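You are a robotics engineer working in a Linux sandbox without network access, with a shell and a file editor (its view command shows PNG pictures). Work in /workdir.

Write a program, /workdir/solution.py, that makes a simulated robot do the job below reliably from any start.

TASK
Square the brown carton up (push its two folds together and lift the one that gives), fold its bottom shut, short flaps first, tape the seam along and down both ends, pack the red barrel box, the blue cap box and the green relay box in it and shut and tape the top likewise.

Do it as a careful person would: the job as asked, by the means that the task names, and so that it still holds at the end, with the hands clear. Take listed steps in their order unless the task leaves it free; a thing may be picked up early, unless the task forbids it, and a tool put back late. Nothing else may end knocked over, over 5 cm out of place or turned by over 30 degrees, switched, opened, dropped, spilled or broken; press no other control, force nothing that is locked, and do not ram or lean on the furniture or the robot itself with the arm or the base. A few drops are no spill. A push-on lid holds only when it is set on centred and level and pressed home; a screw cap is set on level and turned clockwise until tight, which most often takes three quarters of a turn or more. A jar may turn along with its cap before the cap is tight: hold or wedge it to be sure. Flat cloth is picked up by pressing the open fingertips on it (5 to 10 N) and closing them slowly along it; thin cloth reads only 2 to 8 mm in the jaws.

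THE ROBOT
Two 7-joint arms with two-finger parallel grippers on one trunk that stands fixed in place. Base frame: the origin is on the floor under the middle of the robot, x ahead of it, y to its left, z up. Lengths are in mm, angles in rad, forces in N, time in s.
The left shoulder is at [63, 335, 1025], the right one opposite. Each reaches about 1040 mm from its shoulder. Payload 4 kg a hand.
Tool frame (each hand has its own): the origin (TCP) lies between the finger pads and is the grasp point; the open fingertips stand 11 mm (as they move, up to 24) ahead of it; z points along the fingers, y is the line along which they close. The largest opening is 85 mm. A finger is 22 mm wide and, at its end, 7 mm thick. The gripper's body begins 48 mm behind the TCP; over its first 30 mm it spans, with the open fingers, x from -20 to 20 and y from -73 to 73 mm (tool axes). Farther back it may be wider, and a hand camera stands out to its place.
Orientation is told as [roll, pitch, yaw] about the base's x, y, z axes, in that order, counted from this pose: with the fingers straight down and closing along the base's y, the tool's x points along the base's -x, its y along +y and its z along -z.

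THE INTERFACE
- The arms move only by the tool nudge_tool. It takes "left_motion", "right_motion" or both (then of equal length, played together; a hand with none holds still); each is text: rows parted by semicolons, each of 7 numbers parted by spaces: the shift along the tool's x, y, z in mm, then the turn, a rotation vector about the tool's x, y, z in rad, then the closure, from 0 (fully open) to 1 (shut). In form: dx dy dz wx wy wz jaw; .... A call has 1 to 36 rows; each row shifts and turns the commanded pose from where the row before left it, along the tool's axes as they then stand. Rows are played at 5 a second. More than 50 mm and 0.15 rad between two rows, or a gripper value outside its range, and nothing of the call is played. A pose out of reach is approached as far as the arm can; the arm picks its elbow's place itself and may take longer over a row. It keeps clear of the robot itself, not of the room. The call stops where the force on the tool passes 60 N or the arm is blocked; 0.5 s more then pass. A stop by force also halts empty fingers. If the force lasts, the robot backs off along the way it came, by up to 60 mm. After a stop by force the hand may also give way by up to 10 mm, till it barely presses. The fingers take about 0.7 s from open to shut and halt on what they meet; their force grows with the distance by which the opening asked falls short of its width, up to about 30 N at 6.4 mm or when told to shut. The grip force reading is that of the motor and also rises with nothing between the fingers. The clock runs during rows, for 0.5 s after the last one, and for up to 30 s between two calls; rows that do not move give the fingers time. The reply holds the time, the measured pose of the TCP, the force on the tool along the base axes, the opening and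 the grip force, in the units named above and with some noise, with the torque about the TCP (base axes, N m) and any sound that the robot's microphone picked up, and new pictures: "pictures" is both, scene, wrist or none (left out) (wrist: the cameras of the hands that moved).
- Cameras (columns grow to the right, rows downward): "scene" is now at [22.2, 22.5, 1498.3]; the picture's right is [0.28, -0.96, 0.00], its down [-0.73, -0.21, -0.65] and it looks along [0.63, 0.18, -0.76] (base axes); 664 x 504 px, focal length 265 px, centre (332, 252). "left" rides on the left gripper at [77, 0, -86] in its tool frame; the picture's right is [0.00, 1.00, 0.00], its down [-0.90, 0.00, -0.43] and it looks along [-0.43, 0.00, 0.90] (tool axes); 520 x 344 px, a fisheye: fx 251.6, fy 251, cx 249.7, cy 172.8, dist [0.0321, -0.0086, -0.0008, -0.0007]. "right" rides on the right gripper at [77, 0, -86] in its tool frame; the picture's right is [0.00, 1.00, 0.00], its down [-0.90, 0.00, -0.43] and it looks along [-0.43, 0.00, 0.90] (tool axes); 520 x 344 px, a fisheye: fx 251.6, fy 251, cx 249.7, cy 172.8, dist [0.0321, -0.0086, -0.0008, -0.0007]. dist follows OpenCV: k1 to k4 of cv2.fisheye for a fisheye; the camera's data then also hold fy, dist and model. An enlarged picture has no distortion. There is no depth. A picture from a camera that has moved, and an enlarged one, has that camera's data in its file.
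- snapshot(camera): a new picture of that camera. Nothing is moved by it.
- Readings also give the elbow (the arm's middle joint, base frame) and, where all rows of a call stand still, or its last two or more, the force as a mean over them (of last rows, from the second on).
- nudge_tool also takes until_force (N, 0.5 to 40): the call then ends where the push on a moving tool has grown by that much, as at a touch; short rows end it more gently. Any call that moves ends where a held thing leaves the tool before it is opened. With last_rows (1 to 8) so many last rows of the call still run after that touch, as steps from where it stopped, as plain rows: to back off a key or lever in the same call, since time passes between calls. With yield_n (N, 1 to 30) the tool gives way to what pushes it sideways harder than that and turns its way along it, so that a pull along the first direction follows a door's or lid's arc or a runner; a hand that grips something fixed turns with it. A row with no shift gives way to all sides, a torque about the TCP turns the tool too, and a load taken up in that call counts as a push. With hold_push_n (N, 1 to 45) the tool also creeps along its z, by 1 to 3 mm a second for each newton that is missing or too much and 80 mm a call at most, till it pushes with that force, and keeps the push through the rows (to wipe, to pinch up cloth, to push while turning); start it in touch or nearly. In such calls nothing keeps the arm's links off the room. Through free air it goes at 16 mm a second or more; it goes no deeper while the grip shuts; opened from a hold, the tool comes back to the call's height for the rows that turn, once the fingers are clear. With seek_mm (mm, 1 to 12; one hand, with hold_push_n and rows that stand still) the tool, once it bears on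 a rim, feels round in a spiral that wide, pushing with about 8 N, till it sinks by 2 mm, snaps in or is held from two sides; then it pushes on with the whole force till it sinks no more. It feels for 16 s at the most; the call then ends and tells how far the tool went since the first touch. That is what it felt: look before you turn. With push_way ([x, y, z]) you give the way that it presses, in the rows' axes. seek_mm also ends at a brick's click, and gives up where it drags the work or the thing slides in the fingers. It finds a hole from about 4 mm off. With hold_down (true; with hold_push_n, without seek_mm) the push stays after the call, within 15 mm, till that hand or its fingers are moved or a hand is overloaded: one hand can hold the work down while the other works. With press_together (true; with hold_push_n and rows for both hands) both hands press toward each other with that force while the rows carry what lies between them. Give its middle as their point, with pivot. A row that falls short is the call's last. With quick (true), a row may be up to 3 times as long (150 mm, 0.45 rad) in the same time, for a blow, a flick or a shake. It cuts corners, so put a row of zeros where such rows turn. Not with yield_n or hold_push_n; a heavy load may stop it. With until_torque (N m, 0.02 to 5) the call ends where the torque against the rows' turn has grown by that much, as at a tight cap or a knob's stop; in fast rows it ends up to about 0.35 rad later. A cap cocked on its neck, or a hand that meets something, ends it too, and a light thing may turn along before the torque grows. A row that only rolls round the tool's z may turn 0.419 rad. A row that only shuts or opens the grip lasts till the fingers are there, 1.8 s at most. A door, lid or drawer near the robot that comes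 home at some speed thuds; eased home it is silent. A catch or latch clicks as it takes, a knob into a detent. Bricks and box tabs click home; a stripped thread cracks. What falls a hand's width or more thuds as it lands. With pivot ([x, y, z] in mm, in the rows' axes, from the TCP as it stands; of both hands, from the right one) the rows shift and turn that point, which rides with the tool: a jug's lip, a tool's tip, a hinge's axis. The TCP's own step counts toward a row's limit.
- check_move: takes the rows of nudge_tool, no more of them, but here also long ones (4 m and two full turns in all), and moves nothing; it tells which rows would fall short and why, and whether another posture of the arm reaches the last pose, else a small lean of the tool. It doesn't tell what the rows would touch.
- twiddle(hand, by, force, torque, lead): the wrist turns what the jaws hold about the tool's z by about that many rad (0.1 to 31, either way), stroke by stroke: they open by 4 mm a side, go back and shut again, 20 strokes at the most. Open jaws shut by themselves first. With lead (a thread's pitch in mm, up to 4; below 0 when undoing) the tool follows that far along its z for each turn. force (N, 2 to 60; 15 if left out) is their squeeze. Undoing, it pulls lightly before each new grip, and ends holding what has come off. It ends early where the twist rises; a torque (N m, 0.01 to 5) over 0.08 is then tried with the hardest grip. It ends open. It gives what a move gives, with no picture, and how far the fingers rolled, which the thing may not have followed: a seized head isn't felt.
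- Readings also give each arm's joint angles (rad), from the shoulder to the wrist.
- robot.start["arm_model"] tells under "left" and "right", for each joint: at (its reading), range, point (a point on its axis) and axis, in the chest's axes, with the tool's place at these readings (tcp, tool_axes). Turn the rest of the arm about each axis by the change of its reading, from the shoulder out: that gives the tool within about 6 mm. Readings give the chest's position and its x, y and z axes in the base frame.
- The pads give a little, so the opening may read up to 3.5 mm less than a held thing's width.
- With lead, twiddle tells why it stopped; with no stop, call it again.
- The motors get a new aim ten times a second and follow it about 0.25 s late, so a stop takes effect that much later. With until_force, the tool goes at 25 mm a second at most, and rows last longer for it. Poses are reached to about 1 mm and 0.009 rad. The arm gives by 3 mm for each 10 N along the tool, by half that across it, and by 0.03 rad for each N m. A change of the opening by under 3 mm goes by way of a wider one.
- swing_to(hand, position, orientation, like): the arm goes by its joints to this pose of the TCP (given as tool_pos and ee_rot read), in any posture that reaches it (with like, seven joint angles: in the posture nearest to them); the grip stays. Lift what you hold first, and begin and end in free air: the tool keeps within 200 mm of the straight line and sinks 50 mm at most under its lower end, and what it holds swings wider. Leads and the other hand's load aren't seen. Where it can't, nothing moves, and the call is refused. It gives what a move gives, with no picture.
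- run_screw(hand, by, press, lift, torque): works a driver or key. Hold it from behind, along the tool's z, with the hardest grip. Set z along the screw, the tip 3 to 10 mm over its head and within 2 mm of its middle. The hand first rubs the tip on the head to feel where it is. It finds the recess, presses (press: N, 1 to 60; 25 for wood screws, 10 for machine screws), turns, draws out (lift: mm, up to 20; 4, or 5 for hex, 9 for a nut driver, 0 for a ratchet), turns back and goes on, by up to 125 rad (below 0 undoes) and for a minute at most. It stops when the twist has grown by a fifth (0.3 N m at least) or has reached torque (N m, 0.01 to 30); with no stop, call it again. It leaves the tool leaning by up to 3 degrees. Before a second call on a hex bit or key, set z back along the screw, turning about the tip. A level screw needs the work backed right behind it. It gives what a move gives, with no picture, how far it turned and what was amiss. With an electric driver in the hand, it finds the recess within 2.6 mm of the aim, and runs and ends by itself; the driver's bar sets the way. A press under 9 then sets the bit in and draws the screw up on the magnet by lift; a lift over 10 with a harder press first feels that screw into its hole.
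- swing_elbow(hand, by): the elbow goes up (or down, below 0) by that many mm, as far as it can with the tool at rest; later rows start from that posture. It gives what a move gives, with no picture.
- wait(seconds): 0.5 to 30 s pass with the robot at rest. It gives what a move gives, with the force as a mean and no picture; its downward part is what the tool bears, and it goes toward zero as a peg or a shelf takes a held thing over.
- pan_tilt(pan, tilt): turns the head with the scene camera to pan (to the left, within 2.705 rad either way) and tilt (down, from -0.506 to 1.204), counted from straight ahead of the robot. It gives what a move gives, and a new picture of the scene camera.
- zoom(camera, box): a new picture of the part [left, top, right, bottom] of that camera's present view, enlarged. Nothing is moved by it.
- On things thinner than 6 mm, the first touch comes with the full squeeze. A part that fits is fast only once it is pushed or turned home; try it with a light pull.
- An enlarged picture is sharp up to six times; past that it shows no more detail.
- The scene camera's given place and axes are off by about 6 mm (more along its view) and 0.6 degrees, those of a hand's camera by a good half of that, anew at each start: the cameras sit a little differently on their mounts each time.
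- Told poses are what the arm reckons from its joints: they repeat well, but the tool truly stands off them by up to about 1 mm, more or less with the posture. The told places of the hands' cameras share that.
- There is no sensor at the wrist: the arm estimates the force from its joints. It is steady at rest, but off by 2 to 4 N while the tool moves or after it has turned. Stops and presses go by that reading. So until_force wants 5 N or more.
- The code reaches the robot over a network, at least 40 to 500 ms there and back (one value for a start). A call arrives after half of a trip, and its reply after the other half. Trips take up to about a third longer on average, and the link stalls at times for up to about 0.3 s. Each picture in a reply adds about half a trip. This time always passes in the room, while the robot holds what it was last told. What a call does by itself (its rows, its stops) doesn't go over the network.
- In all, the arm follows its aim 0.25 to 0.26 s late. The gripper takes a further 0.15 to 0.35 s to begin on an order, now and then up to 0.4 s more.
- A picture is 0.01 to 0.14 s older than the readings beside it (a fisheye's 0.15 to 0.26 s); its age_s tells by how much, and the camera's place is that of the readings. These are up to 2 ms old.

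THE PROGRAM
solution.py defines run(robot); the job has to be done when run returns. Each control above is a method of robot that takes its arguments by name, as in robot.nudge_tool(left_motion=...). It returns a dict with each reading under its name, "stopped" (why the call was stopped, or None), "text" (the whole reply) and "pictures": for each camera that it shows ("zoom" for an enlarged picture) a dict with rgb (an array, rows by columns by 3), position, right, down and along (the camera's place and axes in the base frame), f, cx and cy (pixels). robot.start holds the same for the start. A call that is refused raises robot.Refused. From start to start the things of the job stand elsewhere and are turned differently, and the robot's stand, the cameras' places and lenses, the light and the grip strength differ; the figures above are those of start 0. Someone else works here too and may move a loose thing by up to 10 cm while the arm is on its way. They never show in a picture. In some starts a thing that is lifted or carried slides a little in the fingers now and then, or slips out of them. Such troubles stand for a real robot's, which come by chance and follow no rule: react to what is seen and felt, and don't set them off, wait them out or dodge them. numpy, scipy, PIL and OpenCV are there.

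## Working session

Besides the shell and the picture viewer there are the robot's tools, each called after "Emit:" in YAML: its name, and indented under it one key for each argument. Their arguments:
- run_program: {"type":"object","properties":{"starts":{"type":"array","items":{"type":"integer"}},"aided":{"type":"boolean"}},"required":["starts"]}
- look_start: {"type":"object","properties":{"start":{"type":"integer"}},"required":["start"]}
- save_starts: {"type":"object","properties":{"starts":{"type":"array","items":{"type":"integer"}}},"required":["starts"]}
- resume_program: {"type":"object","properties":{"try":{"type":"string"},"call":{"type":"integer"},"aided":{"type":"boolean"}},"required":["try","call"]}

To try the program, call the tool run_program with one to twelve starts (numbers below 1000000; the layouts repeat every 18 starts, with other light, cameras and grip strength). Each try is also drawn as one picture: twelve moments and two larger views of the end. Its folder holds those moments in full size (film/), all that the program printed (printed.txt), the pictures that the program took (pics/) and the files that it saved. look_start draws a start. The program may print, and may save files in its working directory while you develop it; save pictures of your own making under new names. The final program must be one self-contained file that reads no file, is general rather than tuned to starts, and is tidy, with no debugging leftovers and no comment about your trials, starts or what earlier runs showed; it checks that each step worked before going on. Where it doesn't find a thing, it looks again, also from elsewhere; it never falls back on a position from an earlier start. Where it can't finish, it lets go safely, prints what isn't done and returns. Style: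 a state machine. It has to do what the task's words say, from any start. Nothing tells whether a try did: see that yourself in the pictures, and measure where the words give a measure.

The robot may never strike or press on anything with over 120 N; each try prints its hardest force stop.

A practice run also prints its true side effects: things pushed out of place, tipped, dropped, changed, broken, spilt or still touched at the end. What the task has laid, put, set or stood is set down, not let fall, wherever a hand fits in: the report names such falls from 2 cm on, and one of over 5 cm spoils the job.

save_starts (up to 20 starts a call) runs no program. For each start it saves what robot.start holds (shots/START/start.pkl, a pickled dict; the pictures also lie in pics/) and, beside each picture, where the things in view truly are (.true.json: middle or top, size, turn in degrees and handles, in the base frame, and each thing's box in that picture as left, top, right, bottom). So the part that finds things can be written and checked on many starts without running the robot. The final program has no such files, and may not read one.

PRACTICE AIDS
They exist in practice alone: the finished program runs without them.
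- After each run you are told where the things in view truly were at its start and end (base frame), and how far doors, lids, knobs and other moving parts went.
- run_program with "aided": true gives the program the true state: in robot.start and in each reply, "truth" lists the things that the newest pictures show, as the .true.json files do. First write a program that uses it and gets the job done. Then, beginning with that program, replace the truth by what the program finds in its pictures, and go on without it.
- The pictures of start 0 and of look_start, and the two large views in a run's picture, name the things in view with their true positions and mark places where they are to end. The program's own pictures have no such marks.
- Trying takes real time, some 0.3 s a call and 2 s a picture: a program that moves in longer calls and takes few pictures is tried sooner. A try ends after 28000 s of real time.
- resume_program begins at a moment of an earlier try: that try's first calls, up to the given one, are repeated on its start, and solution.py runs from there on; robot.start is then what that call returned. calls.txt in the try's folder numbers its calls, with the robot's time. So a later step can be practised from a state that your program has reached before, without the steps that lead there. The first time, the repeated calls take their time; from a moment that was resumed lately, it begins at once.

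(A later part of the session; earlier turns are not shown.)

```bash
cd /workdir && sed -n 420,720p src/e_job.py; cat src/f_run.py; cat src/a_base.py
```

```text
    # Taping.

    def gun_is_home(self):
        """Find the gun, which may lean on the carton after a fall, and tell whether it is in its place."""
        gun = self.eyes.find(*self.gun.on_each_side(), free=('roll', 'pitch'))
        rests = gun.on_each_side()
        tilted = abs(wrap(gun.roll - rests[0].roll)) > 25 or abs(gun.pitch - rests[0].pitch) > 10
        gap = min(np.linalg.norm(self.carton.beyond(point)) for point in gun.point(Gun.HULL))
        self.gun = gun if tilted and gap < 40 else self.eyes.find(*rests)
        return distance(self.gun, self.gun_home) < 30 and abs(wrap(self.gun.yaw - self.gun_home.yaw)) < 12

    def fetch_gun(self):
        """See that the gun lies in its place, and slide it back if it has been moved or dropped."""
        carton = self.look('shear', 'long')
        if self.gun_is_home():
            return {0: self.inspect_tape, 180: self.flip_gun}.get(self.gun.roll, self.tip_gun)
        gun, home = self.gun, self.gun_home
        if (gun.roll, gun.pitch) in GUN_RESTS and 0 < np.linalg.norm(carton.beyond(gun.point(GUN_NECK))) < 80:
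            return self.free_gun
        angle = np.clip(wrap(home.yaw - gun.yaw), -100, 100)
        facing = AHEAD if abs(wrap(gun.yaw + angle / 2)) < 80 else -AHEAD
        grip = GUN_NECK - 30 * sind(max(gun.pitch, 0)) * AHEAD
        turning = [gun.on_each_side()[0]._replace(place=home.place, yaw=gun.yaw + a) for a in np.linspace(0, angle, 7)]

        def pose(held, lift=2):
            (x, y, z), R = held.point(grip), turn(UP, held.yaw) @ axes(-UP, facing)
            return self.rig.leaning('right', Pose(vec(x, y, max(z, TABLE + 34) + lift), R, .4))

        self.pick('right', gun, pose(gun, 0), GUN_WIDTHS + vec(0, 24 * abs(sind(gun.roll))))
        self.put('right', *map(pose, (gun, gun._replace(place=home.place), *turning)), jaw=.4)
        self.gun = turning[-1]
        return self.fetch_gun

    def push_gun(self, beside, shift):
        first, last = (self.rig.leaning('right', pose) for pose in (beside, beside.moved(shift)))
        self.rig.swing('right', first.moved(-170 * first.R[:, 2]))
        self.rig.go('right', first, guard=15)
        self.rig.go('right', last, guard=15)

    def free_gun(self):
        """Draw the handle of a gun that lies beside the carton away from it, to make room for the hand."""
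        neck = self.gun.point(GUN_NECK)
        gap = self.carton.beyond(neck)
        away = unit(gap)
        self.push_gun(tips_at(neck - 25 * away, axes(-UP - .36 * away, away), SHUT, edge=1), 125 * away - gap)
        return self.fetch_gun

    def tip_gun(self):
        """Ease a gun that stands on its edge over, so that it lies hub up."""
        hub = self.gun.frame() @ UP
        self.push_gun(tips_at(self.gun.point(GUN_ROLL) + 55 * hub + 35 * UP, axes(-UP, AHEAD), SHUT), -90 * hub)
        self.gun = self.gun._replace(place=self.gun.place - 75 * hub, roll=0)
        return self.fetch_gun

    def flip_gun(self):
        """Lift an upside-down gun by the end of its handle, turn it round and lay it hub up.

        The handle swivels between the fingers.
        """
        gun, length = self.gun, (GUN_ROLLER - GUN_HEEL)[0]

        def pose(foot, yaw, pitch):
            lean = np.interp(pitch, (0, 55, 125, 180), (0, -42, 42, 0))
            R = turn(UP, yaw) @ turn(LEFT, lean) @ axes(-UP, AHEAD)
            height = (GUN_HALF_WIDTH * abs(cosd(pitch)) + (length + ROLLER_RADIUS) * sind(pitch)
                      + np.interp(pitch, (45, 70, 110, 135), (0, 45, 45, 0)))
            heel = foot + turn(UP, yaw) @ vec(-length * cosd(pitch), 0, height)
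            return Pose(heel - np.interp(pitch, (0, 180), (9, 21)) * R[:, 2], R, .4)

        first, yaw = vec(*gun.point(GUN_HEEL + length * AHEAD)[:2], TABLE), wrap(gun.yaw)
        foot = vec(660, gun.place[1] + 25, TABLE)
        self.pick('right', gun, pose(first, yaw, -2.3), GUN_WIDTHS)
        self.put('right', pose(first, yaw, 2), *(pose(foot, yaw, a) for a in np.linspace(2, 90, 12)),
                 *(pose(foot, a, 90) for a in np.linspace(yaw, -155, 3)),
                 *(pose(foot, -155, a) for a in np.linspace(90, 180, 10)), jaw=.4)
        return self.fetch_gun

    def take_gun(self):
        """Grip the gun's handle, and raise it with its roller down."""
        self.look('shear', 'long')
        if not self.stands_to_tape():
            self.carry(self.taping_pose())
            return self.take_gun
        if not self.gun_is_home() or self.gun.roll:
            return self.fetch_gun
        path = gun_raising(self.gun, 1)
        self.pick('right', self.gun, path[0].gripping(.4), GUN_WIDTHS)
        self.hub = self.eyes.hub()
        self.rig.go('right', *path, step=12)
        return self.tape

    def check_gun(self):
        if np.sum(self.eyes.hub() != self.hub) > .25 * np.sum(self.hub):
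            raise Trouble('the tape gun has slid in the fingers')

    def tape(self):
        """Roll tape up the far end, along the seam and down the near end, and cut it there."""
        rig, carton, frame = self.rig, self.carton, self.carton.frame()
        wall = HALF_LENGTH + SKIN + ROLLER_RADIUS

        def at(x, z, lean, y=0):
            return gun_pose(carton.top(x, y, z), frame @ turn(LEFT, lean) @ GUN_UPRIGHT)

        def roll(*points, step=5):
            rig.go('right', *(at(*point) for point in points), step=step, guard=38)

        # The left hand holds the flaps down and the carton still, first ahead of the gun, then behind it.
        both_flaps = tips_at(carton.top(-85, 0, -10), frame @ axes(vec(.35, 0, -1), AHEAD), .3, edge=-1)
        far_half = tips_at(carton.top(75, 20, -10), axes(vec(-.12, -.5, -.85), frame @ AHEAD), SHUT)
        self.check_gun()
        self.eyes.confirm(carton)
        rig.swing('left', both_flaps.moved(140 * UP))
        rig.go('left', both_flaps.moved(70 * UP))
        rig.go('left', both_flaps, step=8)
        for point in ((50, 50, 0, -170), (wall, 45, 10), (wall + 12, 10, 20), (wall + 4, -37, 40)):
            rig.go('right', at(*point), step=15)
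            self.check_gun()
        roll((wall - 9 - self.harder, -40, 42), (wall - 13 - self.harder, 2, 45), step=4)
        roll((wall + 2, 0, 40), (wall + 2, 12, 15), (118, 18, 0), (103, 18, -8))
        self.check_gun()
        roll((103, 6, -8), (10, 6, -8), (10, 11, -8))
        rig.go('left', both_flaps.moved(40 * UP), both_flaps.moved(frame @ vec(0, 90, 50)),
               far_half.moved(frame @ vec(-100, 70, 50)), step=15)
        roll((10, 6, -8), (-60, 6, -8))
        rig.go('left', far_half.moved(frame @ vec(0, 40, 45)), far_half.moved(20 * UP), far_half, step=12)
        roll((-104, 6, -8), (-106, 17, -8))
        self.check_gun()
        roll((-120, 15, -50), (-wall - 4, 5, -72), (-wall - 4, -6, -72))
        roll((9 - wall, -13, -72), (13 - wall, -41, -72), step=4)
        rig.heard.clear()
        for lean in (-50, -45, -41, -37, -33):
            rig.go('right', at(6 - wall, -38, lean))
            if 'snap' in rig.heard and 'rip' not in rig.heard:
                break
            rig.heard.clear()
        rig.go('right', at(-wall - 15, -38, lean), step=15)
        rig.go('left', far_half.moved(60 * UP), step=15)
        self.carton = carton._replace(long=90)
        return self.lay_gun_down

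    def lay_gun_down(self):
        """Take the gun off the carton and lay it in its place, feeling for the table in case it has slid."""
        rig, carton = self.rig, self.carton
        frame = rig.aim['right'].R @ GUN_HAND.T
        roller = rig.aim['right'].p + frame @ (GUN_ROLLER - GUN_GRIP - 20 * AHEAD)
        beside = carton.frame() @ LEFT * min(0, (carton.place - roller) @ carton.frame() @ LEFT - 150)
        if beside.any():
            clear = gun_pose(roller, blend(frame, GUN_UPRIGHT, .5))
            rig.go('right', clear, clear.moved(beside + 30 * UP), step=15)
        path = gun_raising(self.gun_home, LIFT_OFF)[::-1]
        rig.go('right', path[0].moved(120 * UP), step=15)
        rig.go('right', path[0], touch=8)
        slid = (rig.aim['right'].p - path[0].p)[2] / sind(90 * LIFT_OFF)
        self.gun = self.gun_home
        self.put('right', *(pose.moved(-slid * pose.R @ GUN_HAND.T @ AHEAD) for pose in path), jaw=.4)
        return self.fetch_gun

    def inspect_tape(self):
        """See that tape covers the seam and runs down both ends; else tape again."""
        carton, end = self.carton, HALF_LENGTH + SKIN
        view, across = self.eyes.view_of([carton]), carton.frame() @ LEFT
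        faintest = min(view.contrast(*carton.seam()),
                       view.contrast(carton.top(-end, 0, -15), carton.top(-end, 0, -48), across))
        if faintest > TAPE_CONTRAST:
            behind = Pose(carton.top(end, 0, 45), carton.frame() @ axes(vec(0, .4, -1), AHEAD), .5)
            self.rig.swing('right', behind.moved(50 * UP))
            self.rig.go('right', self.rig.within_reach('right', behind))
            view = self.eyes.from_hand('right')
            faintest = view.contrast(carton.top(end, 0, -15), carton.top(end, 0, -48), across)
            self.park()
            self.harder = min(self.harder + 4 * (faintest <= TAPE_CONTRAST), 8)
        if faintest <= TAPE_CONTRAST or carton.long < 70:
            print(f'inspect_tape: the {self.upper_side()} is not wholly taped')
            return self.take_gun
        self.carton = carton._replace(short=90, long=90)
        self.done(f'tape the {self.upper_side()}')
        return None if self.packed else self.turn_over

    # Packing.

    def turn_over(self):
        """Give the carton a quarter turn toward standing on its taped bottom."""
        carton = self.before_tumble = self.look()
        if abs(carton.place[0] - self.turning_spot[0]) > 55:
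            self.carry(carton._replace(place=self.turning_spot, yaw=0))
        else:
            self.carry(Carton('on end' if carton.stance == 'inverted' else 'upright', self.turning_spot, 0), -90)
        return self.check_stance

    def turn_to_pack(self):
        self.turn_by_flaps(Carton('upright', self.packing_spot, 90))
        return self.take_box

    def in_carton(self, y, z, jaw):
        """The hand with a box so far to the left of the carton's middle and above its floor."""
        frame = turn(UP, self.carton.yaw - 90)
        point = self.carton.place + frame @ vec(0, y, FLOOR + BOX_GRIP + z)
        return Pose(point, frame @ turn(AHEAD, y / 9) @ BOX_HAND, jaw)

    def take_box(self):
        """Find the next box and pick it up."""
        carton = self.look('shear')
        if np.linalg.norm(carton.place - self.packing_spot) > 30 or abs(carton.yaw - 90) > 10:
            return self.turn_to_pack
        if not self.loose:
            return self.fold_short
        try:
            box = self.eyes.find(*self.loose[0].on_each_side())
        except Trouble:
            return self.look_inside
        self.loose = [box, *(self.eyes.measure([other]) or other for other in self.loose[1:])]
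        if self.room_at(box) < 0:
            return self.drag_box
        self.pick('left', box, box.grasp(), BOX_WIDTHS)
        return self.pack_box

    def room_at(self, box):
        """How much room and reach the hand has to spare in picking up a box."""
        grasp = box.grasp()
        fingers = [grasp.p + side * 38 * grasp.R[:, 1] for side in (-1, 1)]
        return min(np.linalg.norm(self.carton.beyond(box.place)) - 90,
                   720 - self.rig.arms['left'].stretch(grasp.moved(20 * UP)),
                   *(np.linalg.norm(other.beyond(finger)) - 15 for other in self.loose[1:] for finger in fingers))

    def drag_box(self):
        """Press the fingertips on the next box, and draw it to the nearest place with room and reach."""
        rig, box = self.rig, self.loose[0]
        front = min(box.place[0], self.taping_spot[0] - 80)
        goals = [box._replace(place=box.place + turn(UP, angle) @ LEFT * length)
                 for length in range(40, 241, 20) for angle in range(0, 360, 30)]
        goal = max((goal for goal in goals if goal.place[0] >= front), key=lambda goal: min(self.room_at(goal), 20))
        outward = self.carton.beyond(box.place)
        lean = unit(outward) if 0 < np.linalg.norm(outward) < 90 else -AHEAD
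        press = tips_at(box.place + (box.size()[2] - 3) * UP, axes(-UP - .47 * lean, AHEAD), SHUT)
        rig.swing('left', press.moved(190 * UP))
        rig.go('left', press.moved(30 * UP), guard=15)
        self.eyes.confirm(box)
        rig.go('left', press, press.moved(goal.place - box.place), step=8)
        self.loose[0] = goal
        return self.take_box

    def look_inside(self):
        """Look in the carton for a box that is not on the table, and take it up again."""
        rig, box = self.rig, self.loose[0]
        rig.swing('left', self.in_carton(0, 200, .3).moved(-30 * AHEAD))
        view, floor = self.eyes.from_hand('left'), self.carton.place + FLOOR * UP
        view.clear = view.draw(self.carton.solids(view.eye)[:1])
        if np.sum(view.mask(box.colour)) < 200 * view.scale(floor) ** 2:
            print(f'look_inside: the {box.name} is not to be seen')
            return self.take_box
        box = view.fit_near(floor + 20 * UP, 140, box._replace(place=floor).on_each_side())
        graspable = view.misfit(box) < 2 * Eyes.WORST_FIT and abs(wrap(box.yaw, 180)) < 35
        if graspable and self.visits[self.look_inside] < 3:
            y = (box.place - floor) @ self.carton.frame() @ AHEAD
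            self.pick('left', box, self.in_carton(y, 0, .25), BOX_WIDTHS)
            return self.pack_box
        return self.count_packed()

    def pack_box(self):
        """Set the box down in the carton: the first on the right, the next on the left, the last between."""
        rig, y = self.rig, (-44, 44, 0)[len(self.packed)]
        over = self.in_carton(0, 185, SHUT)
        raised = rig.aim['left'].moved(UP * (over.p - rig.aim['left'].p)[2])
        rig.go('left', rig.within_reach('left', raised), over.moved(260 * LEFT), step=20)
        self.carton = self.eyes.find(self.carton)
        rig.go('left', self.in_carton(0, 185, SHUT), step=20)
        rig.go('left', self.in_carton(.8 * y, 120, SHUT), guard=12)
        rig.go('left', self.in_carton(y, 60, SHUT), guard=12)
        rig.go('left', self.in_carton(y, -1, SHUT), touch=12)
        if (rig.aim['left'].p - self.in_carton(y, 0, SHUT).p)[2] > 22 and self.visits[self.pack_box] < 3:
            print('pack_box: another box is in the way')
            self.put_box_back()
            return self.make_room
        self.put('left', rig.aim['left'].moved(UP), jaw=.33)
        rig.go('left', rig.aim['left'].moved(36 * UP), self.in_carton(0, 70, .33), self.in_carton(0, 200, .33), step=15)
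        return self.count_packed()

    def count_packed(self):
        self.packed.append(self.loose.pop(0))
        self.done(f'pack the {self.packed[-1].name}')
        return self.make_room if len(self.packed) == 2 else self.take_box

    def make_room(self):
        """Part the boxes with opening fingers, which does not push the carton away."""
        rig = self.rig
        self.look()
        rig.swing('left', self.in_carton(0, 200, .95))
        rig.go('left', self.in_carton(0, 70, .95), step=15)
        if not rig.go('left', self.in_carton(0, 4, .95), touch=20):
            rig.go('left', *(self.in_carton(0, reach_of_tips(jaw) - 20, jaw) for jaw in np.linspace(.8, 0, 9)))
            rig.go('left', self.in_carton(0, 0, .33))
        rig.go('left', self.in_carton(0, 200, .33), step=20)
        return self.take_box

    def put_box_back(self):
        rig, grasp = self.rig, self.loose[0].grasp()
        self.park()
        rig.swing('left', grasp.gripping(SHUT).moved(80 * UP))
        rig.go('left', grasp.gripping(SHUT), touch=8)
        self.put('left', rig.aim['left'], jaw=grasp.jaw)


def run(robot):
    job = Job(robot)
    job.run(job.survey)
"""Square a flat carton, tape its bottom, pack three boxes and tape its top.

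The job is a state machine (class Job). Rig moves the arms, and Eyes finds
things by fitting their outlines to the pictures. Lengths are in mm and, but
for joint readings, angles are in degrees.
"""
import collections
import contextlib
import itertools
import re
from typing import NamedTuple

import cv2
import numpy as np
from scipy.optimize import least_squares, minimize
from scipy.spatial.transform import Rotation

HANDS = ('left', 'right')
SIDE = {'left': 1, 'right': -1}
TABLE = 740.0
SHUT = 1.0

# The carton, from the middle of its tube to the mid-planes of its panels.
HALF_LENGTH, HALF_WIDTH = 111.6, 76.6
SHORT_HINGE, LONG_HINGE = 44.0, 48.0
FOLD, SHORT_WALL = 110.0, 150.0
FLAP = 76.0
SKIN = 1.6
FLOOR = 7.2  # the height of the shut bottom, inside
CREASE_TIME = 12  # seconds for which a fold is held so that it takes a set
SET = .6  # the share of a fold that then stays
TAPE_CONTRAST = .08

BOXES = {'red': (128, 45, 30), 'blue': (86, 45, 36), 'green': (76, 46, 33)}


def vec(*values):
    return np.array(values, float)


def sind(angle):
    return np.sin(np.radians(angle))


def cosd(angle):
    return np.cos(np.radians(angle))


def unit(v):
    return np.asarray(v, float) / np.linalg.norm(v)


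def wrap(angle, period=360):
    return (angle + period / 2) % period - period / 2


def distance(thing, other):
    return np.linalg.norm(thing.place - other.place)


def turn(axis, angle):
    return Rotation.from_rotvec(np.radians(angle) * axis).as_matrix()


def blend(first, last, t):
    """The orientation that lies the fraction t of the way between two."""
    between = Rotation.from_matrix(last @ first.T).as_rotvec()
    return Rotation.from_rotvec(between * t).as_matrix() @ first


def axes(z, x):
    """The orientation with this z axis and its x axis nearest to x."""
    z = unit(z)
    x = unit(x - z * (x @ z))
    return np.column_stack([x, np.cross(z, x), z])


AHEAD, LEFT, UP = np.eye(3)
NEUTRAL = axes(-UP, -AHEAD)

# The tape gun, in axes that have x toward its roller and z up as it lies.
GUN_ROLLER = vec(141.5, -50.5, 0)
GUN_ROLL = vec(37, 7.5, 0)
GUN_GRIP = vec(-47, -17, 4)
GUN_NECK, GUN_HEEL = vec(-60, -17, -2), vec(-128, -17, 0)
GUN_PLATE = vec((-38, 27, -29), (70, 23, -29), (153, -56, -29), (-38, -34, -29))
GUN_HALF_WIDTH = 29.0
GUN_RESTS = ((0, 0), (90, -7), (180, -3.3), (270, -21), (270, 50))  # roll and pitch
ROLLER_RADIUS, ROLL_RADIUS = 12.0, 55.0
GUN_HAND = turn(LEFT, 18) @ axes(-UP, AHEAD)
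GUN_UPRIGHT = np.column_stack([-UP, AHEAD, -LEFT])
GUN_WIDTHS = vec(18, 25)
LIFT_OFF = .7  # how far the gun is raised when its roller leaves the table

BOX_GRIP = 30.0
BOX_HAND = turn(LEFT, -10) @ axes(-UP, AHEAD)
BOX_WIDTHS = (25, 51)


class Trouble(Exception):
    """A step did not work."""


class OutOfReach(Trouble):
    """An arm could not follow its path."""


class Pose(NamedTuple):
    """A hand's grasp point, orientation and closure."""
    p: np.ndarray
    R: np.ndarray
    jaw: float

    def moved(self, shift):
        return self._replace(p=self.p + shift)

    def gripping(self, jaw):
        return self._replace(jaw=jaw)


def reach_of_tips(jaw):
    """How far the fingertips stand ahead of the grasp point."""
    return np.interp(jaw, (0, .18, .35, .6, 1), (11, 16.3, 20, 23, 24))


def tips_at(point, R, jaw, edge=0):
    """The pose with the fingertips, or their edge toward tool x, at a point."""
    return Pose(point - R @ vec(11 * edge, 0, reach_of_tips(jaw)), R, jaw)
```

```bash
cd /workdir && ls -la dev | cut -c20-; cat dev/fake.py | head -80; cat dev/build.sh; cat dev/x_drop.py; sed -n 1,80p src/c_model.py
```

```text
agent     4096 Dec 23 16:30 .
agent     4096 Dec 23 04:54 ..
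agent    13553 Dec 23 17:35 NOTES.md
agent      564 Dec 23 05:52 build.sh
agent      642 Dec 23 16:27 drops.py
agent      252 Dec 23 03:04 e1.py
agent     1496 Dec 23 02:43 e_tape.py
agent      263 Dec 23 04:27 ed.py
agent     1130 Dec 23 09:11 ends.py
agent      741 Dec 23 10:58 expo.py
agent     2875 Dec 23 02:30 fake.py
agent 38271472 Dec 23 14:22 far.pkl
agent      919 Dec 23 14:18 far.py
agent     1468 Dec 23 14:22 farstat.py
agent     1022 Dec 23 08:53 final.sh
agent     2923 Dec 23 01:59 kin.py
agent     1787 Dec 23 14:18 legs.py
agent    11291 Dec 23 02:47 lib.py
agent     1148 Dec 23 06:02 logs.py
agent      398 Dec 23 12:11 main.py
agent      773 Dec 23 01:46 mont.py
agent    18384 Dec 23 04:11 old_job.py
agent      231 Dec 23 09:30 probe.py
agent     1669 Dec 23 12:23 replay.py
agent      308 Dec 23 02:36 show.sh
agent     6245 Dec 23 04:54 sim.py
agent     7188 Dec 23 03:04 steps.py
agent     5563 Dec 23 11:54 stub.py
agent      442 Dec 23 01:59 t1.py
agent     2714 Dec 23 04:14 t_fit.py
agent      757 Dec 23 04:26 t_mask.py
agent      297 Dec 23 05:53 tr.sh
agent     1511 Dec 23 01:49 vis.py
agent    36605 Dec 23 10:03 x_064.py
agent      383 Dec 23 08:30 x_d.py
agent     1356 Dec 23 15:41 x_drop.py
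agent      965 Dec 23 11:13 x_edge.py
agent     1104 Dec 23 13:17 x_free.py
agent      280 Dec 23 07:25 x_g.py
agent      562 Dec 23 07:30 x_h.py
agent      179 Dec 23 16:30 x_home.py
agent      763 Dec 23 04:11 x_look.py
agent     1405 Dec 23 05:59 x_sq.py
agent       58 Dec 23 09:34 x_stop.py
agent      806 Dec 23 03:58 x_tape.py
"""kinematic stand-in: python3 dev/fake.py RUN CALL  (runs solution.py from that saved state)"""
import sys,os,pickle,glob,numpy as np
sys.path.insert(0,'/workdir/dev')
from kin import K,Rot
R0=np.diag([-1.,1,-1])
class Fake:
    class Refused(Exception): pass
    def __init__(s,st,ns): s.o=dict(st); s.ns=ns; s.q={h:np.array(st[h+'_joint angles']) for h in K}; s.P={h:(np.array(st[h+'_tool_pos']),Rot.from_euler('xyz',st[h+'_ee_rot']).as_matrix()@R0) for h in K}; s.n=0; s.ymax=0; s.gap=999; s.start=s.out()
    def out(s):
        s.n+=1
        for h in K:
            s.o[h+'_tool_pos']=list(s.P[h][0]); s.o[h+'_ee_rot']=list(Rot.from_matrix(s.P[h][1]@R0).as_euler('xyz')); s.o[h+'_joint angles']=list(s.q[h]); s.o[h+'_elbow']=[round(x) for x in K[h].fk(s.q[h])[2][3]]
        c=dict(rgb=np.zeros((504,664,3),np.uint8),position=[22,22,1498],right=[0,-1,0],down=[-.76,0,-.65],along=[.65,0,-.76],f=265,cx=332,cy=252)
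        return dict(s.o,stopped=None,text='time_s',time_s=0,pictures={k:c for k in('scene','zoom','left','right')})
    def check(s):
        L={h:K[h].fk(s.q[h]) for h in K}; s.ymax=max(s.ymax,L['left'][2][3:,1].max())
        pts={h:np.vstack([np.linspace(L[h][2][3],L[h][2][5],8),np.linspace(L[h][2][5],L[h][0]-70*L[h][1][:,2],8)]) for h in K}
        s.gap=min(s.gap,np.linalg.norm(pts['left'][:,None]-pts['right'],axis=2).min())
    def nudge_tool(s,**kw):
        rows={h:[np.array(r.split(),float) for r in kw[h+'_motion'].split(';')] for h in K if h+'_motion' in kw}
        for i in range(len(list(rows.values())[0])):
            for h in rows:
                r=rows[h][i]; p,R=s.P[h]; assert np.linalg.norm(r[:3])<=50 and np.linalg.norm(r[3:6])<=.15
                s.P[h]=p+R@r[:3],R@Rot.from_rotvec(r[3:6]).as_matrix(); s.q[h],e=K[h].ik(*s.P[h],s.q[h])
            s.check()
        return s.out()
    def swing_to(s,hand,position,orientation,like=None):
        s.P[hand]=np.array(position),Rot.from_euler('xyz',orientation).as_matrix()@R0; s.q[hand],e=K[hand].ik(*s.P[hand],like or s.q[hand]); assert e<.01,'swing'; s.check(); return s.out()
    def swing_elbow(s,hand,by):
        s.q[hand],e=K[hand].ik(*s.P[hand],s.ns['posture'](hand,*s.P[hand],5,int(s.q[hand][5]<0))); return s.out()
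    def __getattr__(s,n): return lambda **kw: s.out()
if __name__=='__main__':
    d=glob.glob('/workdir/runs/%03d*'%int(sys.argv[1]))[0]; H=pickle.load(open(d+'/states.pkl','rb')); N=len(open(d+'/calls.txt').read().strip().split('\n'))
    N=int(open(d+'/calls.txt').read().strip().split('\n')[-1].split()[0]); st=H[max(0,len(H)-1-(N-int(sys.argv[2])))]
    os.chdir('/tmp'); ns={}; exec(compile(open('/workdir/solution.py').read(),'/workdir/solution.py','exec'),ns); f=Fake(st,ns)
    try: ns['run'](f)
    except Exception: print(open('/tmp/log.txt').read()[-400:]); raise
    print('ok calls',f.n,'left ymax',round(f.ymax),'arm gap',round(f.gap))
#!/bin/bash
# build.sh [RUN STATE [nth]] : development build, optionally resuming at a saved state
cd /workdir; cat src/a_base.py src/b_rig.py src/c_model.py src/d_eyes.py src/e_job.py dev/stub.py dev/main.py $EXTRA > solution.py
python3 - "$@" <<'PY'
import sys,glob,pickle
r=None
if len(sys.argv)>2:
    d=sorted(glob.glob('runs/%s*'%sys.argv[1]))[0]; S=[s for s in pickle.load(open(d+'/saved.pkl','rb')) if s[1]==sys.argv[2]][int(sys.argv[3]) if len(sys.argv)>3 else 0]; r=pickle.dumps(S); print(d,'call',S[0])
open('solution.py','a').write('RESUME=%r\n'%r)
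PY

# practice only: let the gun go at random points of its way, to exercise the recovery
import random
_c2=Rig.call; PLAN=[]; CNT={'state':None,'n':0,'side':None}
def call2(s,control,**kw):
    job=LAST.get('job'); st=LAST.get('state')
    if job and CNT['side']!=job.upper_side():
        CNT['side']=job.upper_side(); PLAN[:]=[random.choice([('take_gun',0),('tape',0),('tape',0),('tape',1),('tape',1),('tape',2),('tape',3)]) for _ in range(2)]+[('lay_gun_down',random.choice((1,1,2)))]
    key=(st,len(SAVED))
    if CNT['state']!=key: CNT.update(state=key,n=0)
    if control=='nudge_tool' and 'right_motion' in kw and s.held['right'] and PLAN and st==PLAN[0][0]:
        CNT['n']+=1
        if CNT['n']>PLAN[0][1]:
            rows=kw['right_motion'].split(';'); k=random.randint(1+(len(rows)*2//3)*(st=='take_gun'),len(rows))
            _c2(s,'nudge_tool',right_motion=';'.join(rows[:k])); log('  DROP',*PLAN.pop(0),'%d/%d'%(k,len(rows)),I(s.measured('right').p))
            o=_c2(s,'nudge_tool',right_motion=';'.join(['0 0 0 0 0 0 .55']*7+['0 0 0 0 0 0 1']*5)); job.visits.clear()
            return dict(o,stopped='stopped in row %d: left the tool'%k)
    return _c2(s,control,**kw)
Rig.call=call2
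_gh=Job.gun_is_home
def gh(job):
    r=_gh(job); g=job.gun
    if not r or g.roll: log('  G',I([*g.place[:2],*g[1:]]))
    return r
Job.gun_is_home=gh


def corners(xs, ys, zs):
    return np.array(list(itertools.product(xs, ys, zs)), float)


def beyond(thing, half_sizes, point):
    """The level way from a thing's outline to a point; zero if the point is within it."""
    frame, half = turn(UP, thing.yaw), vec(*half_sizes[:2], np.inf)
    local = (point - thing.place) @ frame
    return frame @ (local - np.clip(local, -half, half))


class Carton(NamedTuple):
    """Where the carton is and what shape it has."""
    stance: str  # lying, inverted (bottom up), on end or upright
    place: np.ndarray  # the middle of the side that it rests on
    yaw: float  # the direction of its long walls
    shear: float = 0  # how far the tube is from square
    short: float = 0  # how far the upper short flaps are folded
    long: float = 0  # how far the upper long flaps are folded

    colour, name = 'brown', 'carton'

    def heading(self):
        """How far it is turned from facing the robot, ready to be tumbled."""
        return self.yaw - 90 * (self.stance == 'lying')

    def extent(self):
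        """Its half sizes ahead, to the left and downward, ready to be tumbled."""
        length, width, tube = HALF_LENGTH + SKIN, HALF_WIDTH + SKIN, LONG_HINGE + FLAP
        return vec(*{'lying': (tube, length, width),
                     'inverted': (length, width, tube),
                     'on end': (LONG_HINGE + SKIN, width, length),
                     'upright': (length, width, LONG_HINGE + SKIN)}[self.stance])

    def frame(self):
        return turn(UP, self.yaw)

    def across(self):
        return vec(sind(self.shear), cosd(self.shear), 0)

    def point(self, x, y, z):
        """A point given along, across and up from the middle of the tube."""
        return self.place + self.frame() @ vec(x, y, z + self.extent()[2])

    def top(self, x, y, z):
        """A point given along, across and up from the middle of the upper seam."""
        return self.point(x, y, LONG_HINGE + SKIN + z)

    def seam(self):
        """The ends of the upper seam or, on end, of the near one, and the way across it."""
        ends = [self.top(x, 0, 0) for x in (-100, 100)]
        if self.stance == 'on end':
            ends = [self.point(-LONG_HINGE - SKIN, 0, z) for z in (-80, 90)]
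        return *ends, self.frame() @ LEFT

    def beyond(self, point):
        return beyond(self, (HALF_LENGTH, HALF_WIDTH), point)

    def toward(self, other, t):
        return Carton(self.stance, *(a + (b - a) * t for a, b in zip(self[1:], other[1:])))

    def solids(self, eye):
        if self.stance == 'lying':
            wall = corners((1 - FOLD, FOLD - 1), (1 - LONG_HINGE - FLAP, LONG_HINGE + FLAP - 1), (1, 6))
            parts = [np.vstack([wall, wall + SHORT_WALL * vec(-sind(self.shear), 0, cosd(self.shear))])]
        elif self.stance == 'on end':
            ahead, left, down = self.extent()
            parts = [corners((-ahead, LONG_HINGE + FLAP - 2), (-left, left), (0, 2 * down))]
        else:
            along, across = (HALF_LENGTH + SKIN) * AHEAD, (HALF_WIDTH + SKIN) * self.across()
            middle = self.extent()[2]
            parts = [corners((-1, 1), (-1, 1), (0, middle + LONG_HINGE)) @ (along, across, UP)]
            for out, edge, hinge, angle in ((along, across, SHORT_HINGE, self.short),
                                            (across, along, LONG_HINGE, self.long)):
                for wall in (out, -out):
                    flap = UP * cosd(angle) - unit(wall) * sind(angle)
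                    parts.append(corners((-.98, .98), (0, FLAP), (1,))
                                 @ (edge, flap, wall + UP * (middle + hinge)))
```

```bash
cd /workdir && cat dev/sim.py; cat dev/stub.py; cat dev/main.py
```

```text
"""offline kinematic run of the job on all layouts: python3 dev/sim.py [layouts]"""
import sys,os,pickle,json,glob,traceback,numpy as np
os.chdir('/tmp'); W='/workdir/'
ns={}
for f in ('src/a_base.py','src/b_rig.py','src/c_model.py','src/d_eyes.py','src/e_job.py'): exec(compile(open(W+f).read(),W+f,'exec'),ns)
globals().update({k:v for k,v in ns.items() if not k.startswith('__') and k!='print'})
NAMES={'red':'red barrel box','blue':'blue cap box','green':'green relay box','orange and red':'red tape gun'}
def layout(s):
    T={}
    for f in glob.glob(W+f'shots/{s}/pics/*.true.json'):
        d=json.load(open(f)); d=d if isinstance(d,list) else d.get('things',d)
        for t in d: T[t['name']]=t
    T.setdefault('brown carton',dict(centre=[500,50,742],yaw=-90))
    g={0:(609,-331),1:(509,-331),8:(509,-331),15:(609,-381),16:(559,-381)}.get(s)
    if g: T['red tape gun']=dict(centre=[*g,769],yaw=10)
    T.setdefault('leaflet',dict(centre=[T['red tape gun']['centre'][0]+285,-60,873],yaw=-85))
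    return T
BODY=np.array([(0,0,10,15),(0,45,-50,28),(0,-45,-50,28),(82,0,-100,22),(-42,0,-104,20),(0,0,-130,42),(0,0,-220,42),(0,0,-309,48)],float)
def where():
    f=sys._getframe()
    while 'e_job' not in f.f_code.co_filename: f=f.f_back
    return str(f.f_lineno)
class Fake:
    class Refused(Exception): pass
    def __init__(s,n):
        s.o=pickle.load(open(W+f'shots/{n}/start.pkl','rb')); s.start=dict(s.o); s.LAYOUT=layout(n); s.A={h:Arm(h,s.o) for h in HANDS}
        s.q={h:np.array(s.o[h+'_joint angles']) for h in HANDS}; s.P={h:Pose(np.array(s.o[h+'_tool_pos']),Rotation.from_euler('xyz',s.o[h+'_ee_rot']).as_matrix()@NEUTRAL,0) for h in HANDS}; s.m={}; s.state=''; s.ne=0
    def out(s):
        for h in HANDS: s.o[h+'_tool_pos']=list(s.P[h].p); s.o[h+'_ee_rot']=list(Rotation.from_matrix(s.P[h].R@NEUTRAL).as_euler('xyz')); s.o[h+'_joint angles']=list(s.q[h])
        return dict(s.o,stopped=None,text='heard: snap',time_s=0)
    def rec(s,k,v):
        if v<s.m.get(k,(1e9,))[0]: s.m[k]=(v,s.state+':'+where())
    def check(s):
        B={}; T=s.LAYOUT; g=np.array(T['red tape gun']['centre'])
        for h in HANDS:
            p,R,P,_=s.A[h].forward(s.q[h]); B[h]=np.vstack([np.c_[p+BODY[:,:3]@R.T,BODY[:,3]],np.c_[np.linspace(P[5],P[3],6),np.full(6,48)]])
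            s.rec('j6'+h[0],s.q[h][5]*100); [s.rec('lim%d%s'%(i+1,h[0]),100*(s.A[h].limits[1][i]-abs(s.q[h][i]))) for i in (4,5,6)]; s.rec('far',733-s.A[h].stretch(Pose(p,R,0))); s.rec('near',s.A[h].stretch(Pose(p,R,0))-243)
            s.rec('table',(B[h][3:,2]-B[h][3:,3]-TABLE).min())
        s.rec('gap',(np.linalg.norm(B['left'][:,None,:3]-B['right'][:,:3],axis=2)-B['left'][:,None,3]-B['right'][:,3]).min())
        s.rec('wall',(g[1]+916-B['left'][:,1]-B['left'][:,3]).min()); A=np.vstack(list(B.values()))
        if s.job.rig.held['right']: G=R@GUN_HAND.T; A=np.vstack([A,np.r_[p+G@(GUN_ROLL-GUN_GRIP),58],np.r_[p+G@(vec(-145,-17,0)-GUN_GRIP),15]]); s.rec('handle_x',A[-1,0])
        L=(A[:,:3]-T['leaflet']['centre'])@turn(UP,T['leaflet']['yaw']+90); u=np.clip((L[:,0]+97)*.451+(L[:,2]+133)*.892,0,297)
        s.rec('leaf',(np.linalg.norm(L-np.c_[u*.451-97,np.clip(L[:,1],-210,210),u*.892-133],axis=1)-A[:,3]).min())
    def nudge_tool(s,**kw):
        rows={h:[np.array(r.split(),float) for r in kw[h+'_motion'].split(';')] for h in HANDS if h+'_motion' in kw}
        for i in range(len(list(rows.values())[0])):
            for h in rows:
                r=rows[h][i]; p,R,_=s.P[h]; assert np.linalg.norm(r[:3])<=50 and np.linalg.norm(r[3:6])<=.15
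                s.P[h]=Pose(p+R@r[:3],R@Rotation.from_rotvec(r[3:6]).as_matrix(),0); s.q[h]=s.A[h].follow(s.q[h],s.P[h])
            s.check()
        return s.out()
    def swing_to(s,hand,position,orientation,like):
        s.P[hand]=Pose(np.array(position),Rotation.from_euler('xyz',orientation).as_matrix()@NEUTRAL,0); q=s.A[hand].follow(np.array(like),s.P[hand]); assert q is not None,'swing'
        for x in np.linspace(s.q[hand],q,8): s.q[hand]=x; s.check()
        return s.out()
    def swing_elbow(s,hand,by):
        s.ne+=1; q=s.A[hand].posture(s.P[hand])
        if s.q[hand][5]<0: q[4:]=np.radians(wrap(np.degrees(q[4:])*(1,-1,1)+(180,0,180)))
        q=s.A[hand].follow(.75*q+.25*s.q[hand],s.P[hand])
        if q is not None: s.q[hand]=q
        return s.out()
    def __getattr__(s,n): return lambda **kw: s.out()
class FakeView:
    def contrast(s,*a): return 1
    def colours_at(s,p): return np.ones(p.shape)*vec(3,1,3)[:,None,None]
class FakeEyes(Eyes):
    def sight_tips(s,h): return None
    def calibrate(s,S): pass
    def note_drawings(s): pass
    def confirm(s,t): pass
    def view_of(s,t): return FakeView()
    from_hand=view_of
    def hub(s): return np.ones(3)
    def table_edge(s): return s.rig.robot.LAYOUT['red tape gun']['centre'][0]-211
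    def search(s,c,*a,**k):
        T=s.rig.robot.LAYOUT; s.scene={'position':vec(25,0,1495)}; t=T[NAMES.get(c.colour,'brown carton')]
        return c._replace(place=vec(*t['centre'][:2],TABLE),yaw=t['yaw']+180*isinstance(c,Carton))
    def measure(s,g,free=()): return g[0]._replace(place=g[0].place+NOISE*vec(*RNG.uniform(-1,1,2),0),yaw=g[0].yaw+NOISE*RNG.uniform(-.5,.5))
NOISE=float(os.environ.get('NOISE',0)); RNG=np.random.default_rng(int(os.environ.get('SEED',0)))
ns['Eyes']=FakeEyes; _lag=Rig.lag; Rig.lag=lambda s,h:_lag(s,h)+3*SIDE[h]*LEFT
Rig.width=lambda s,h: s.held[h] or ({'left':45,'right':22}[h] if sys._getframe(1).f_code.co_name=='pick' else 4) if hasattr(s,'held') else 85
def one(n):
    f=Fake(n); job=f.job=Job(f); msg=''; state=job.survey; seq=[]
    try:
        while state: f.state=state.__name__; seq.append(f.state); job.visits[state]+=1; state=state(); assert len(seq)<80
    except Exception as e: msg='FAIL %s %r line %s'%(f.state,e,[t.lineno for t in traceback.extract_tb(e.__traceback__) if 'e_job' in t.filename])
    lim=dict(j6l=5,j6r=5,far=10,near=10,table=40,gap=18,wall=30,leaf=20,handle_x=60)
    return '%d n%d/%d %s '%(n,len(seq),f.ne,msg)+' '.join('%s=%.0f(%s)'%(k,*v) for k,v in f.m.items() if v[0]<lim.get(k,8))
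if __name__=='__main__':
    import multiprocessing as mp
    for r in mp.Pool(2).imap(one,[int(a) for a in sys.argv[1:]] or range(18)): print(r,flush=True)


import builtins, pickle, sys, functools
_log=open('log.txt','w'); _tr=open('trace.txt','w')
def log(*a): builtins.print(*a,file=_log,flush=True)
def print(*a): log('!!',*a,'@%d'%NC[0])
np.set_printoptions(precision=1,suppress=True,linewidth=200)
_call=Rig.call; TRUTH={}; NC=[0]; SAVED=[]; MEAS=[]; INHAND={}; LAST={'z':0}
NAMES={'red':'red barrel box','blue':'blue cap box','green':'green relay box','orange and red':'red tape gun'}
I=lambda v:','.join('%d'%round(x) for x in v)
def _line():
    f=sys._getframe(); out=[]
    while f:
        if isinstance(f.f_locals.get('self'),Job) and f.f_code.co_name!='run': out.append('%s:%d'%(f.f_code.co_name,f.f_lineno-f.f_code.co_firstlineno))
        f=f.f_back
    return '/'.join(out[::-1])
def _flaps():
    out=[]
    for n,t in sorted(TRUTH.items()):
        if 'now' in t and abs(t['now'])>4.5 and abs(t['now']-90)>4.5 and n not in('right wall','back wall'): out.append(''.join(w[0] for w in n.split()).upper().replace('BF','b').replace('TF','t')+'=%.0f'%t['now'])
        elif n=='brown carton': out.insert(0,'C%s y%g t%s'%(I(t['centre']),t['yaw'],t.get('tilt')))
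    return ' '.join(out)
def call(s,control,**kw):
    NC[0]+=1; o=_call(s,control,**kw); LAST['z']+=control=='zoom'
    if 'truth' in o:
        TRUTH.clear()
        for t in o['truth']: TRUTH[t['name'].replace('brown carton ','')]=t
    if 'left_elbow' in o:
        builtins.print(NC[0],control[:7],_line(),'t%.0f'%o['time_s'],*['%s p%s q%s F%s w%.0f|'%(h[0],I(s.measured(h,0).p),I(s.joints(h)*100),I(s.force(h)),s.width(h)) for h in HANDS],_flaps(),o.get('heard',''),(o.get('stopped') or '')[:40],file=_tr,flush=True)
        for h in HANDS:
            if not s.held[h]: INHAND.pop(h,None); continue
            m=s.measured(h,0); c=[(np.linalg.norm(vec(*TRUTH[n]['centre'])-m.p),n) for n in NAMES.values() if n in TRUTH]
            if h not in INHAND and c and min(c)[0]<90: INHAND[h]=[min(c)[1],vec(0,0,14*(h=='left'))]
            if h in INHAND and INHAND[h][0] in TRUTH:
                t=TRUTH[INHAND[h][0]]; d=(GUN_HAND if h=='right' else np.eye(3))@m.R.T@(t['centre']-m.p)+(GUN_GRIP if h=='right' else 0)
                if np.linalg.norm(((d-INHAND[h][1])*(1,0,1)))>4: log('  INHAND',t['name'][:9],I(d),'tilt',t.get('tilt'),'@%d'%NC[0],_line(),'w%.0f'%s.width(h)); INHAND[h][1]=d
        if 'thud' in str(o.get('heard')): log('  THUD',NC[0],_line())
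    if o.get('stopped') and 'left the tool' not in o['stopped']: log('  STOP',NC[0],_line(),o['stopped'][:60])
    return o
Rig.call=call
def true(c):
    T=TRUTH
    try:
        if not isinstance(c,Carton): t=T[NAMES[c.colour]]; return c._replace(place=vec(*t['centre'][:2],TABLE),yaw=c.yaw+wrap(t['yaw']-c.yaw))
        if c.stance=='lying': t=T['brown carton']; return c._replace(place=vec(*t['centre'][:2],TABLE),yaw=t['yaw']+180)
        m=(vec(*T['brown carton']['centre'])+T['back wall']['centre'])/2; m[2]=TABLE
        if c.stance=='on end': return c._replace(place=m)
        v=vec(*T['brown carton']['centre'])-T['back wall']['centre']; yaw=c.yaw+wrap(T['brown carton']['yaw']-c.yaw,180)
        return c._replace(place=m,yaw=yaw,shear=wrap(yaw+90-np.degrees(np.arctan2(v[1],v[0])),180))
    except KeyError: return None
_fit=View.fit
def fit(v,g,free=()):
    r=_fit(v,g,free); who=sys._getframe(1).f_code.co_name
    if who=='fit_near': return r
    s=LAST['job'].eyes; t=true(r); m=v.misfit(r,who!='confirm')
    with np.printoptions(precision=4,threshold=10**9): MEAS.append(repr(dict(n=LAST['z']-1,state=LAST['state'],who=who,g=g,free=free,t=t,r=r,m=m,q={h:s.rig.joints(h) for h in HANDS},e={k:v for k,v in vars(s).items() if k not in('rig','picture')})))
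    pickle.dump((MEAS,{k:s.rig.robot.start[k] for k in('arm_model','chest position')}),open('meas.pkl','wb'))
    e=[] if t is None else [*(r.place-t.place)[:2],r.yaw-t.yaw]
    if m<.25 or who!='measure' or max(np.abs(e+[0]))<15: log('  SEE' if m>.17 or max(np.abs(e+[0]))>5.5 else '  see',who[0]+s.camera[0].upper().replace('S',''),getattr(r,'stance',r.colour)[:6],I([*r.place[:2],*r[r._fields.index('yaw'):]]),'m%.2f'%m,'e'+I(e))
    return r
View.fit=fit
_cal=Eyes.calibrate
def cal(s,S): _cal(s,S); log('  cal' if len(S)==6 else '  CAL',len(S),s.offset)
Eyes.calibrate=cal
_con=View.contrast
def con(v,*a): c=_con(v,*a); log('  C%.2f'%c); return c
View.contrast=con
_hub=Eyes.hub
def hub(s):
    h=_hub(s); r=LAST['job'].hub
    if LAST['state']!='take_gun': log('  H%.0f'%(100*np.sum(h!=r)/max(r.sum(),1)))
    return h
Eyes.hub=hub
def _state(f):
    @functools.wraps(f)
    def g(job):
        s=job.eyes; log('==',f.__name__,NC[0]); LAST.update(state=f.__name__,job=job)
        d={k:v for k,v in vars(job).items() if k not in('rig','eyes','visits','interrupted','hub')}; e={k:v for k,v in vars(s).items() if k not in('rig','picture')}
        with np.printoptions(precision=4,threshold=10**9): SAVED.append((NC[0],f.__name__,repr((d,e,s.rig.held,{h:s.rig.aim[h].jaw for h in HANDS}))))
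        pickle.dump(SAVED,open('saved.pkl','wb'))
        try: return f(job)
        except Trouble as t:
            import traceback; log('  AT','/'.join('%s:%d'%(fr.f_code.co_name,n-fr.f_code.co_firstlineno) for fr,n in list(traceback.walk_tb(t.__traceback__))[1:3])); raise
    return g
for _n in 'recover survey lay_out square check_stance true_up fold_short turn_to_tape fold_long fetch_gun free_gun tip_gun flip_gun take_gun tape lay_gun_down inspect_tape turn_over turn_to_pack take_box drag_box look_inside pack_box make_room'.split():
    if hasattr(Job,_n): setattr(Job,_n,_state(getattr(Job,_n)))


def run(robot):
    robot.start.setdefault('pictures',{}); job=Job(robot); state=job.survey
    if RESUME:
        n,name,r=pickle.loads(RESUME); NC[0]=n; d,e,job.rig.held,jaw=eval(r,dict(vars(np),**globals())); vars(job).update(d); vars(job.eyes).update(e); state=getattr(job,name); job.eyes.turn_head(0)
        for h in HANDS: job.rig.aim[h]=job.rig.aim[h].gripping(jaw[h])
    job.run(state)
```

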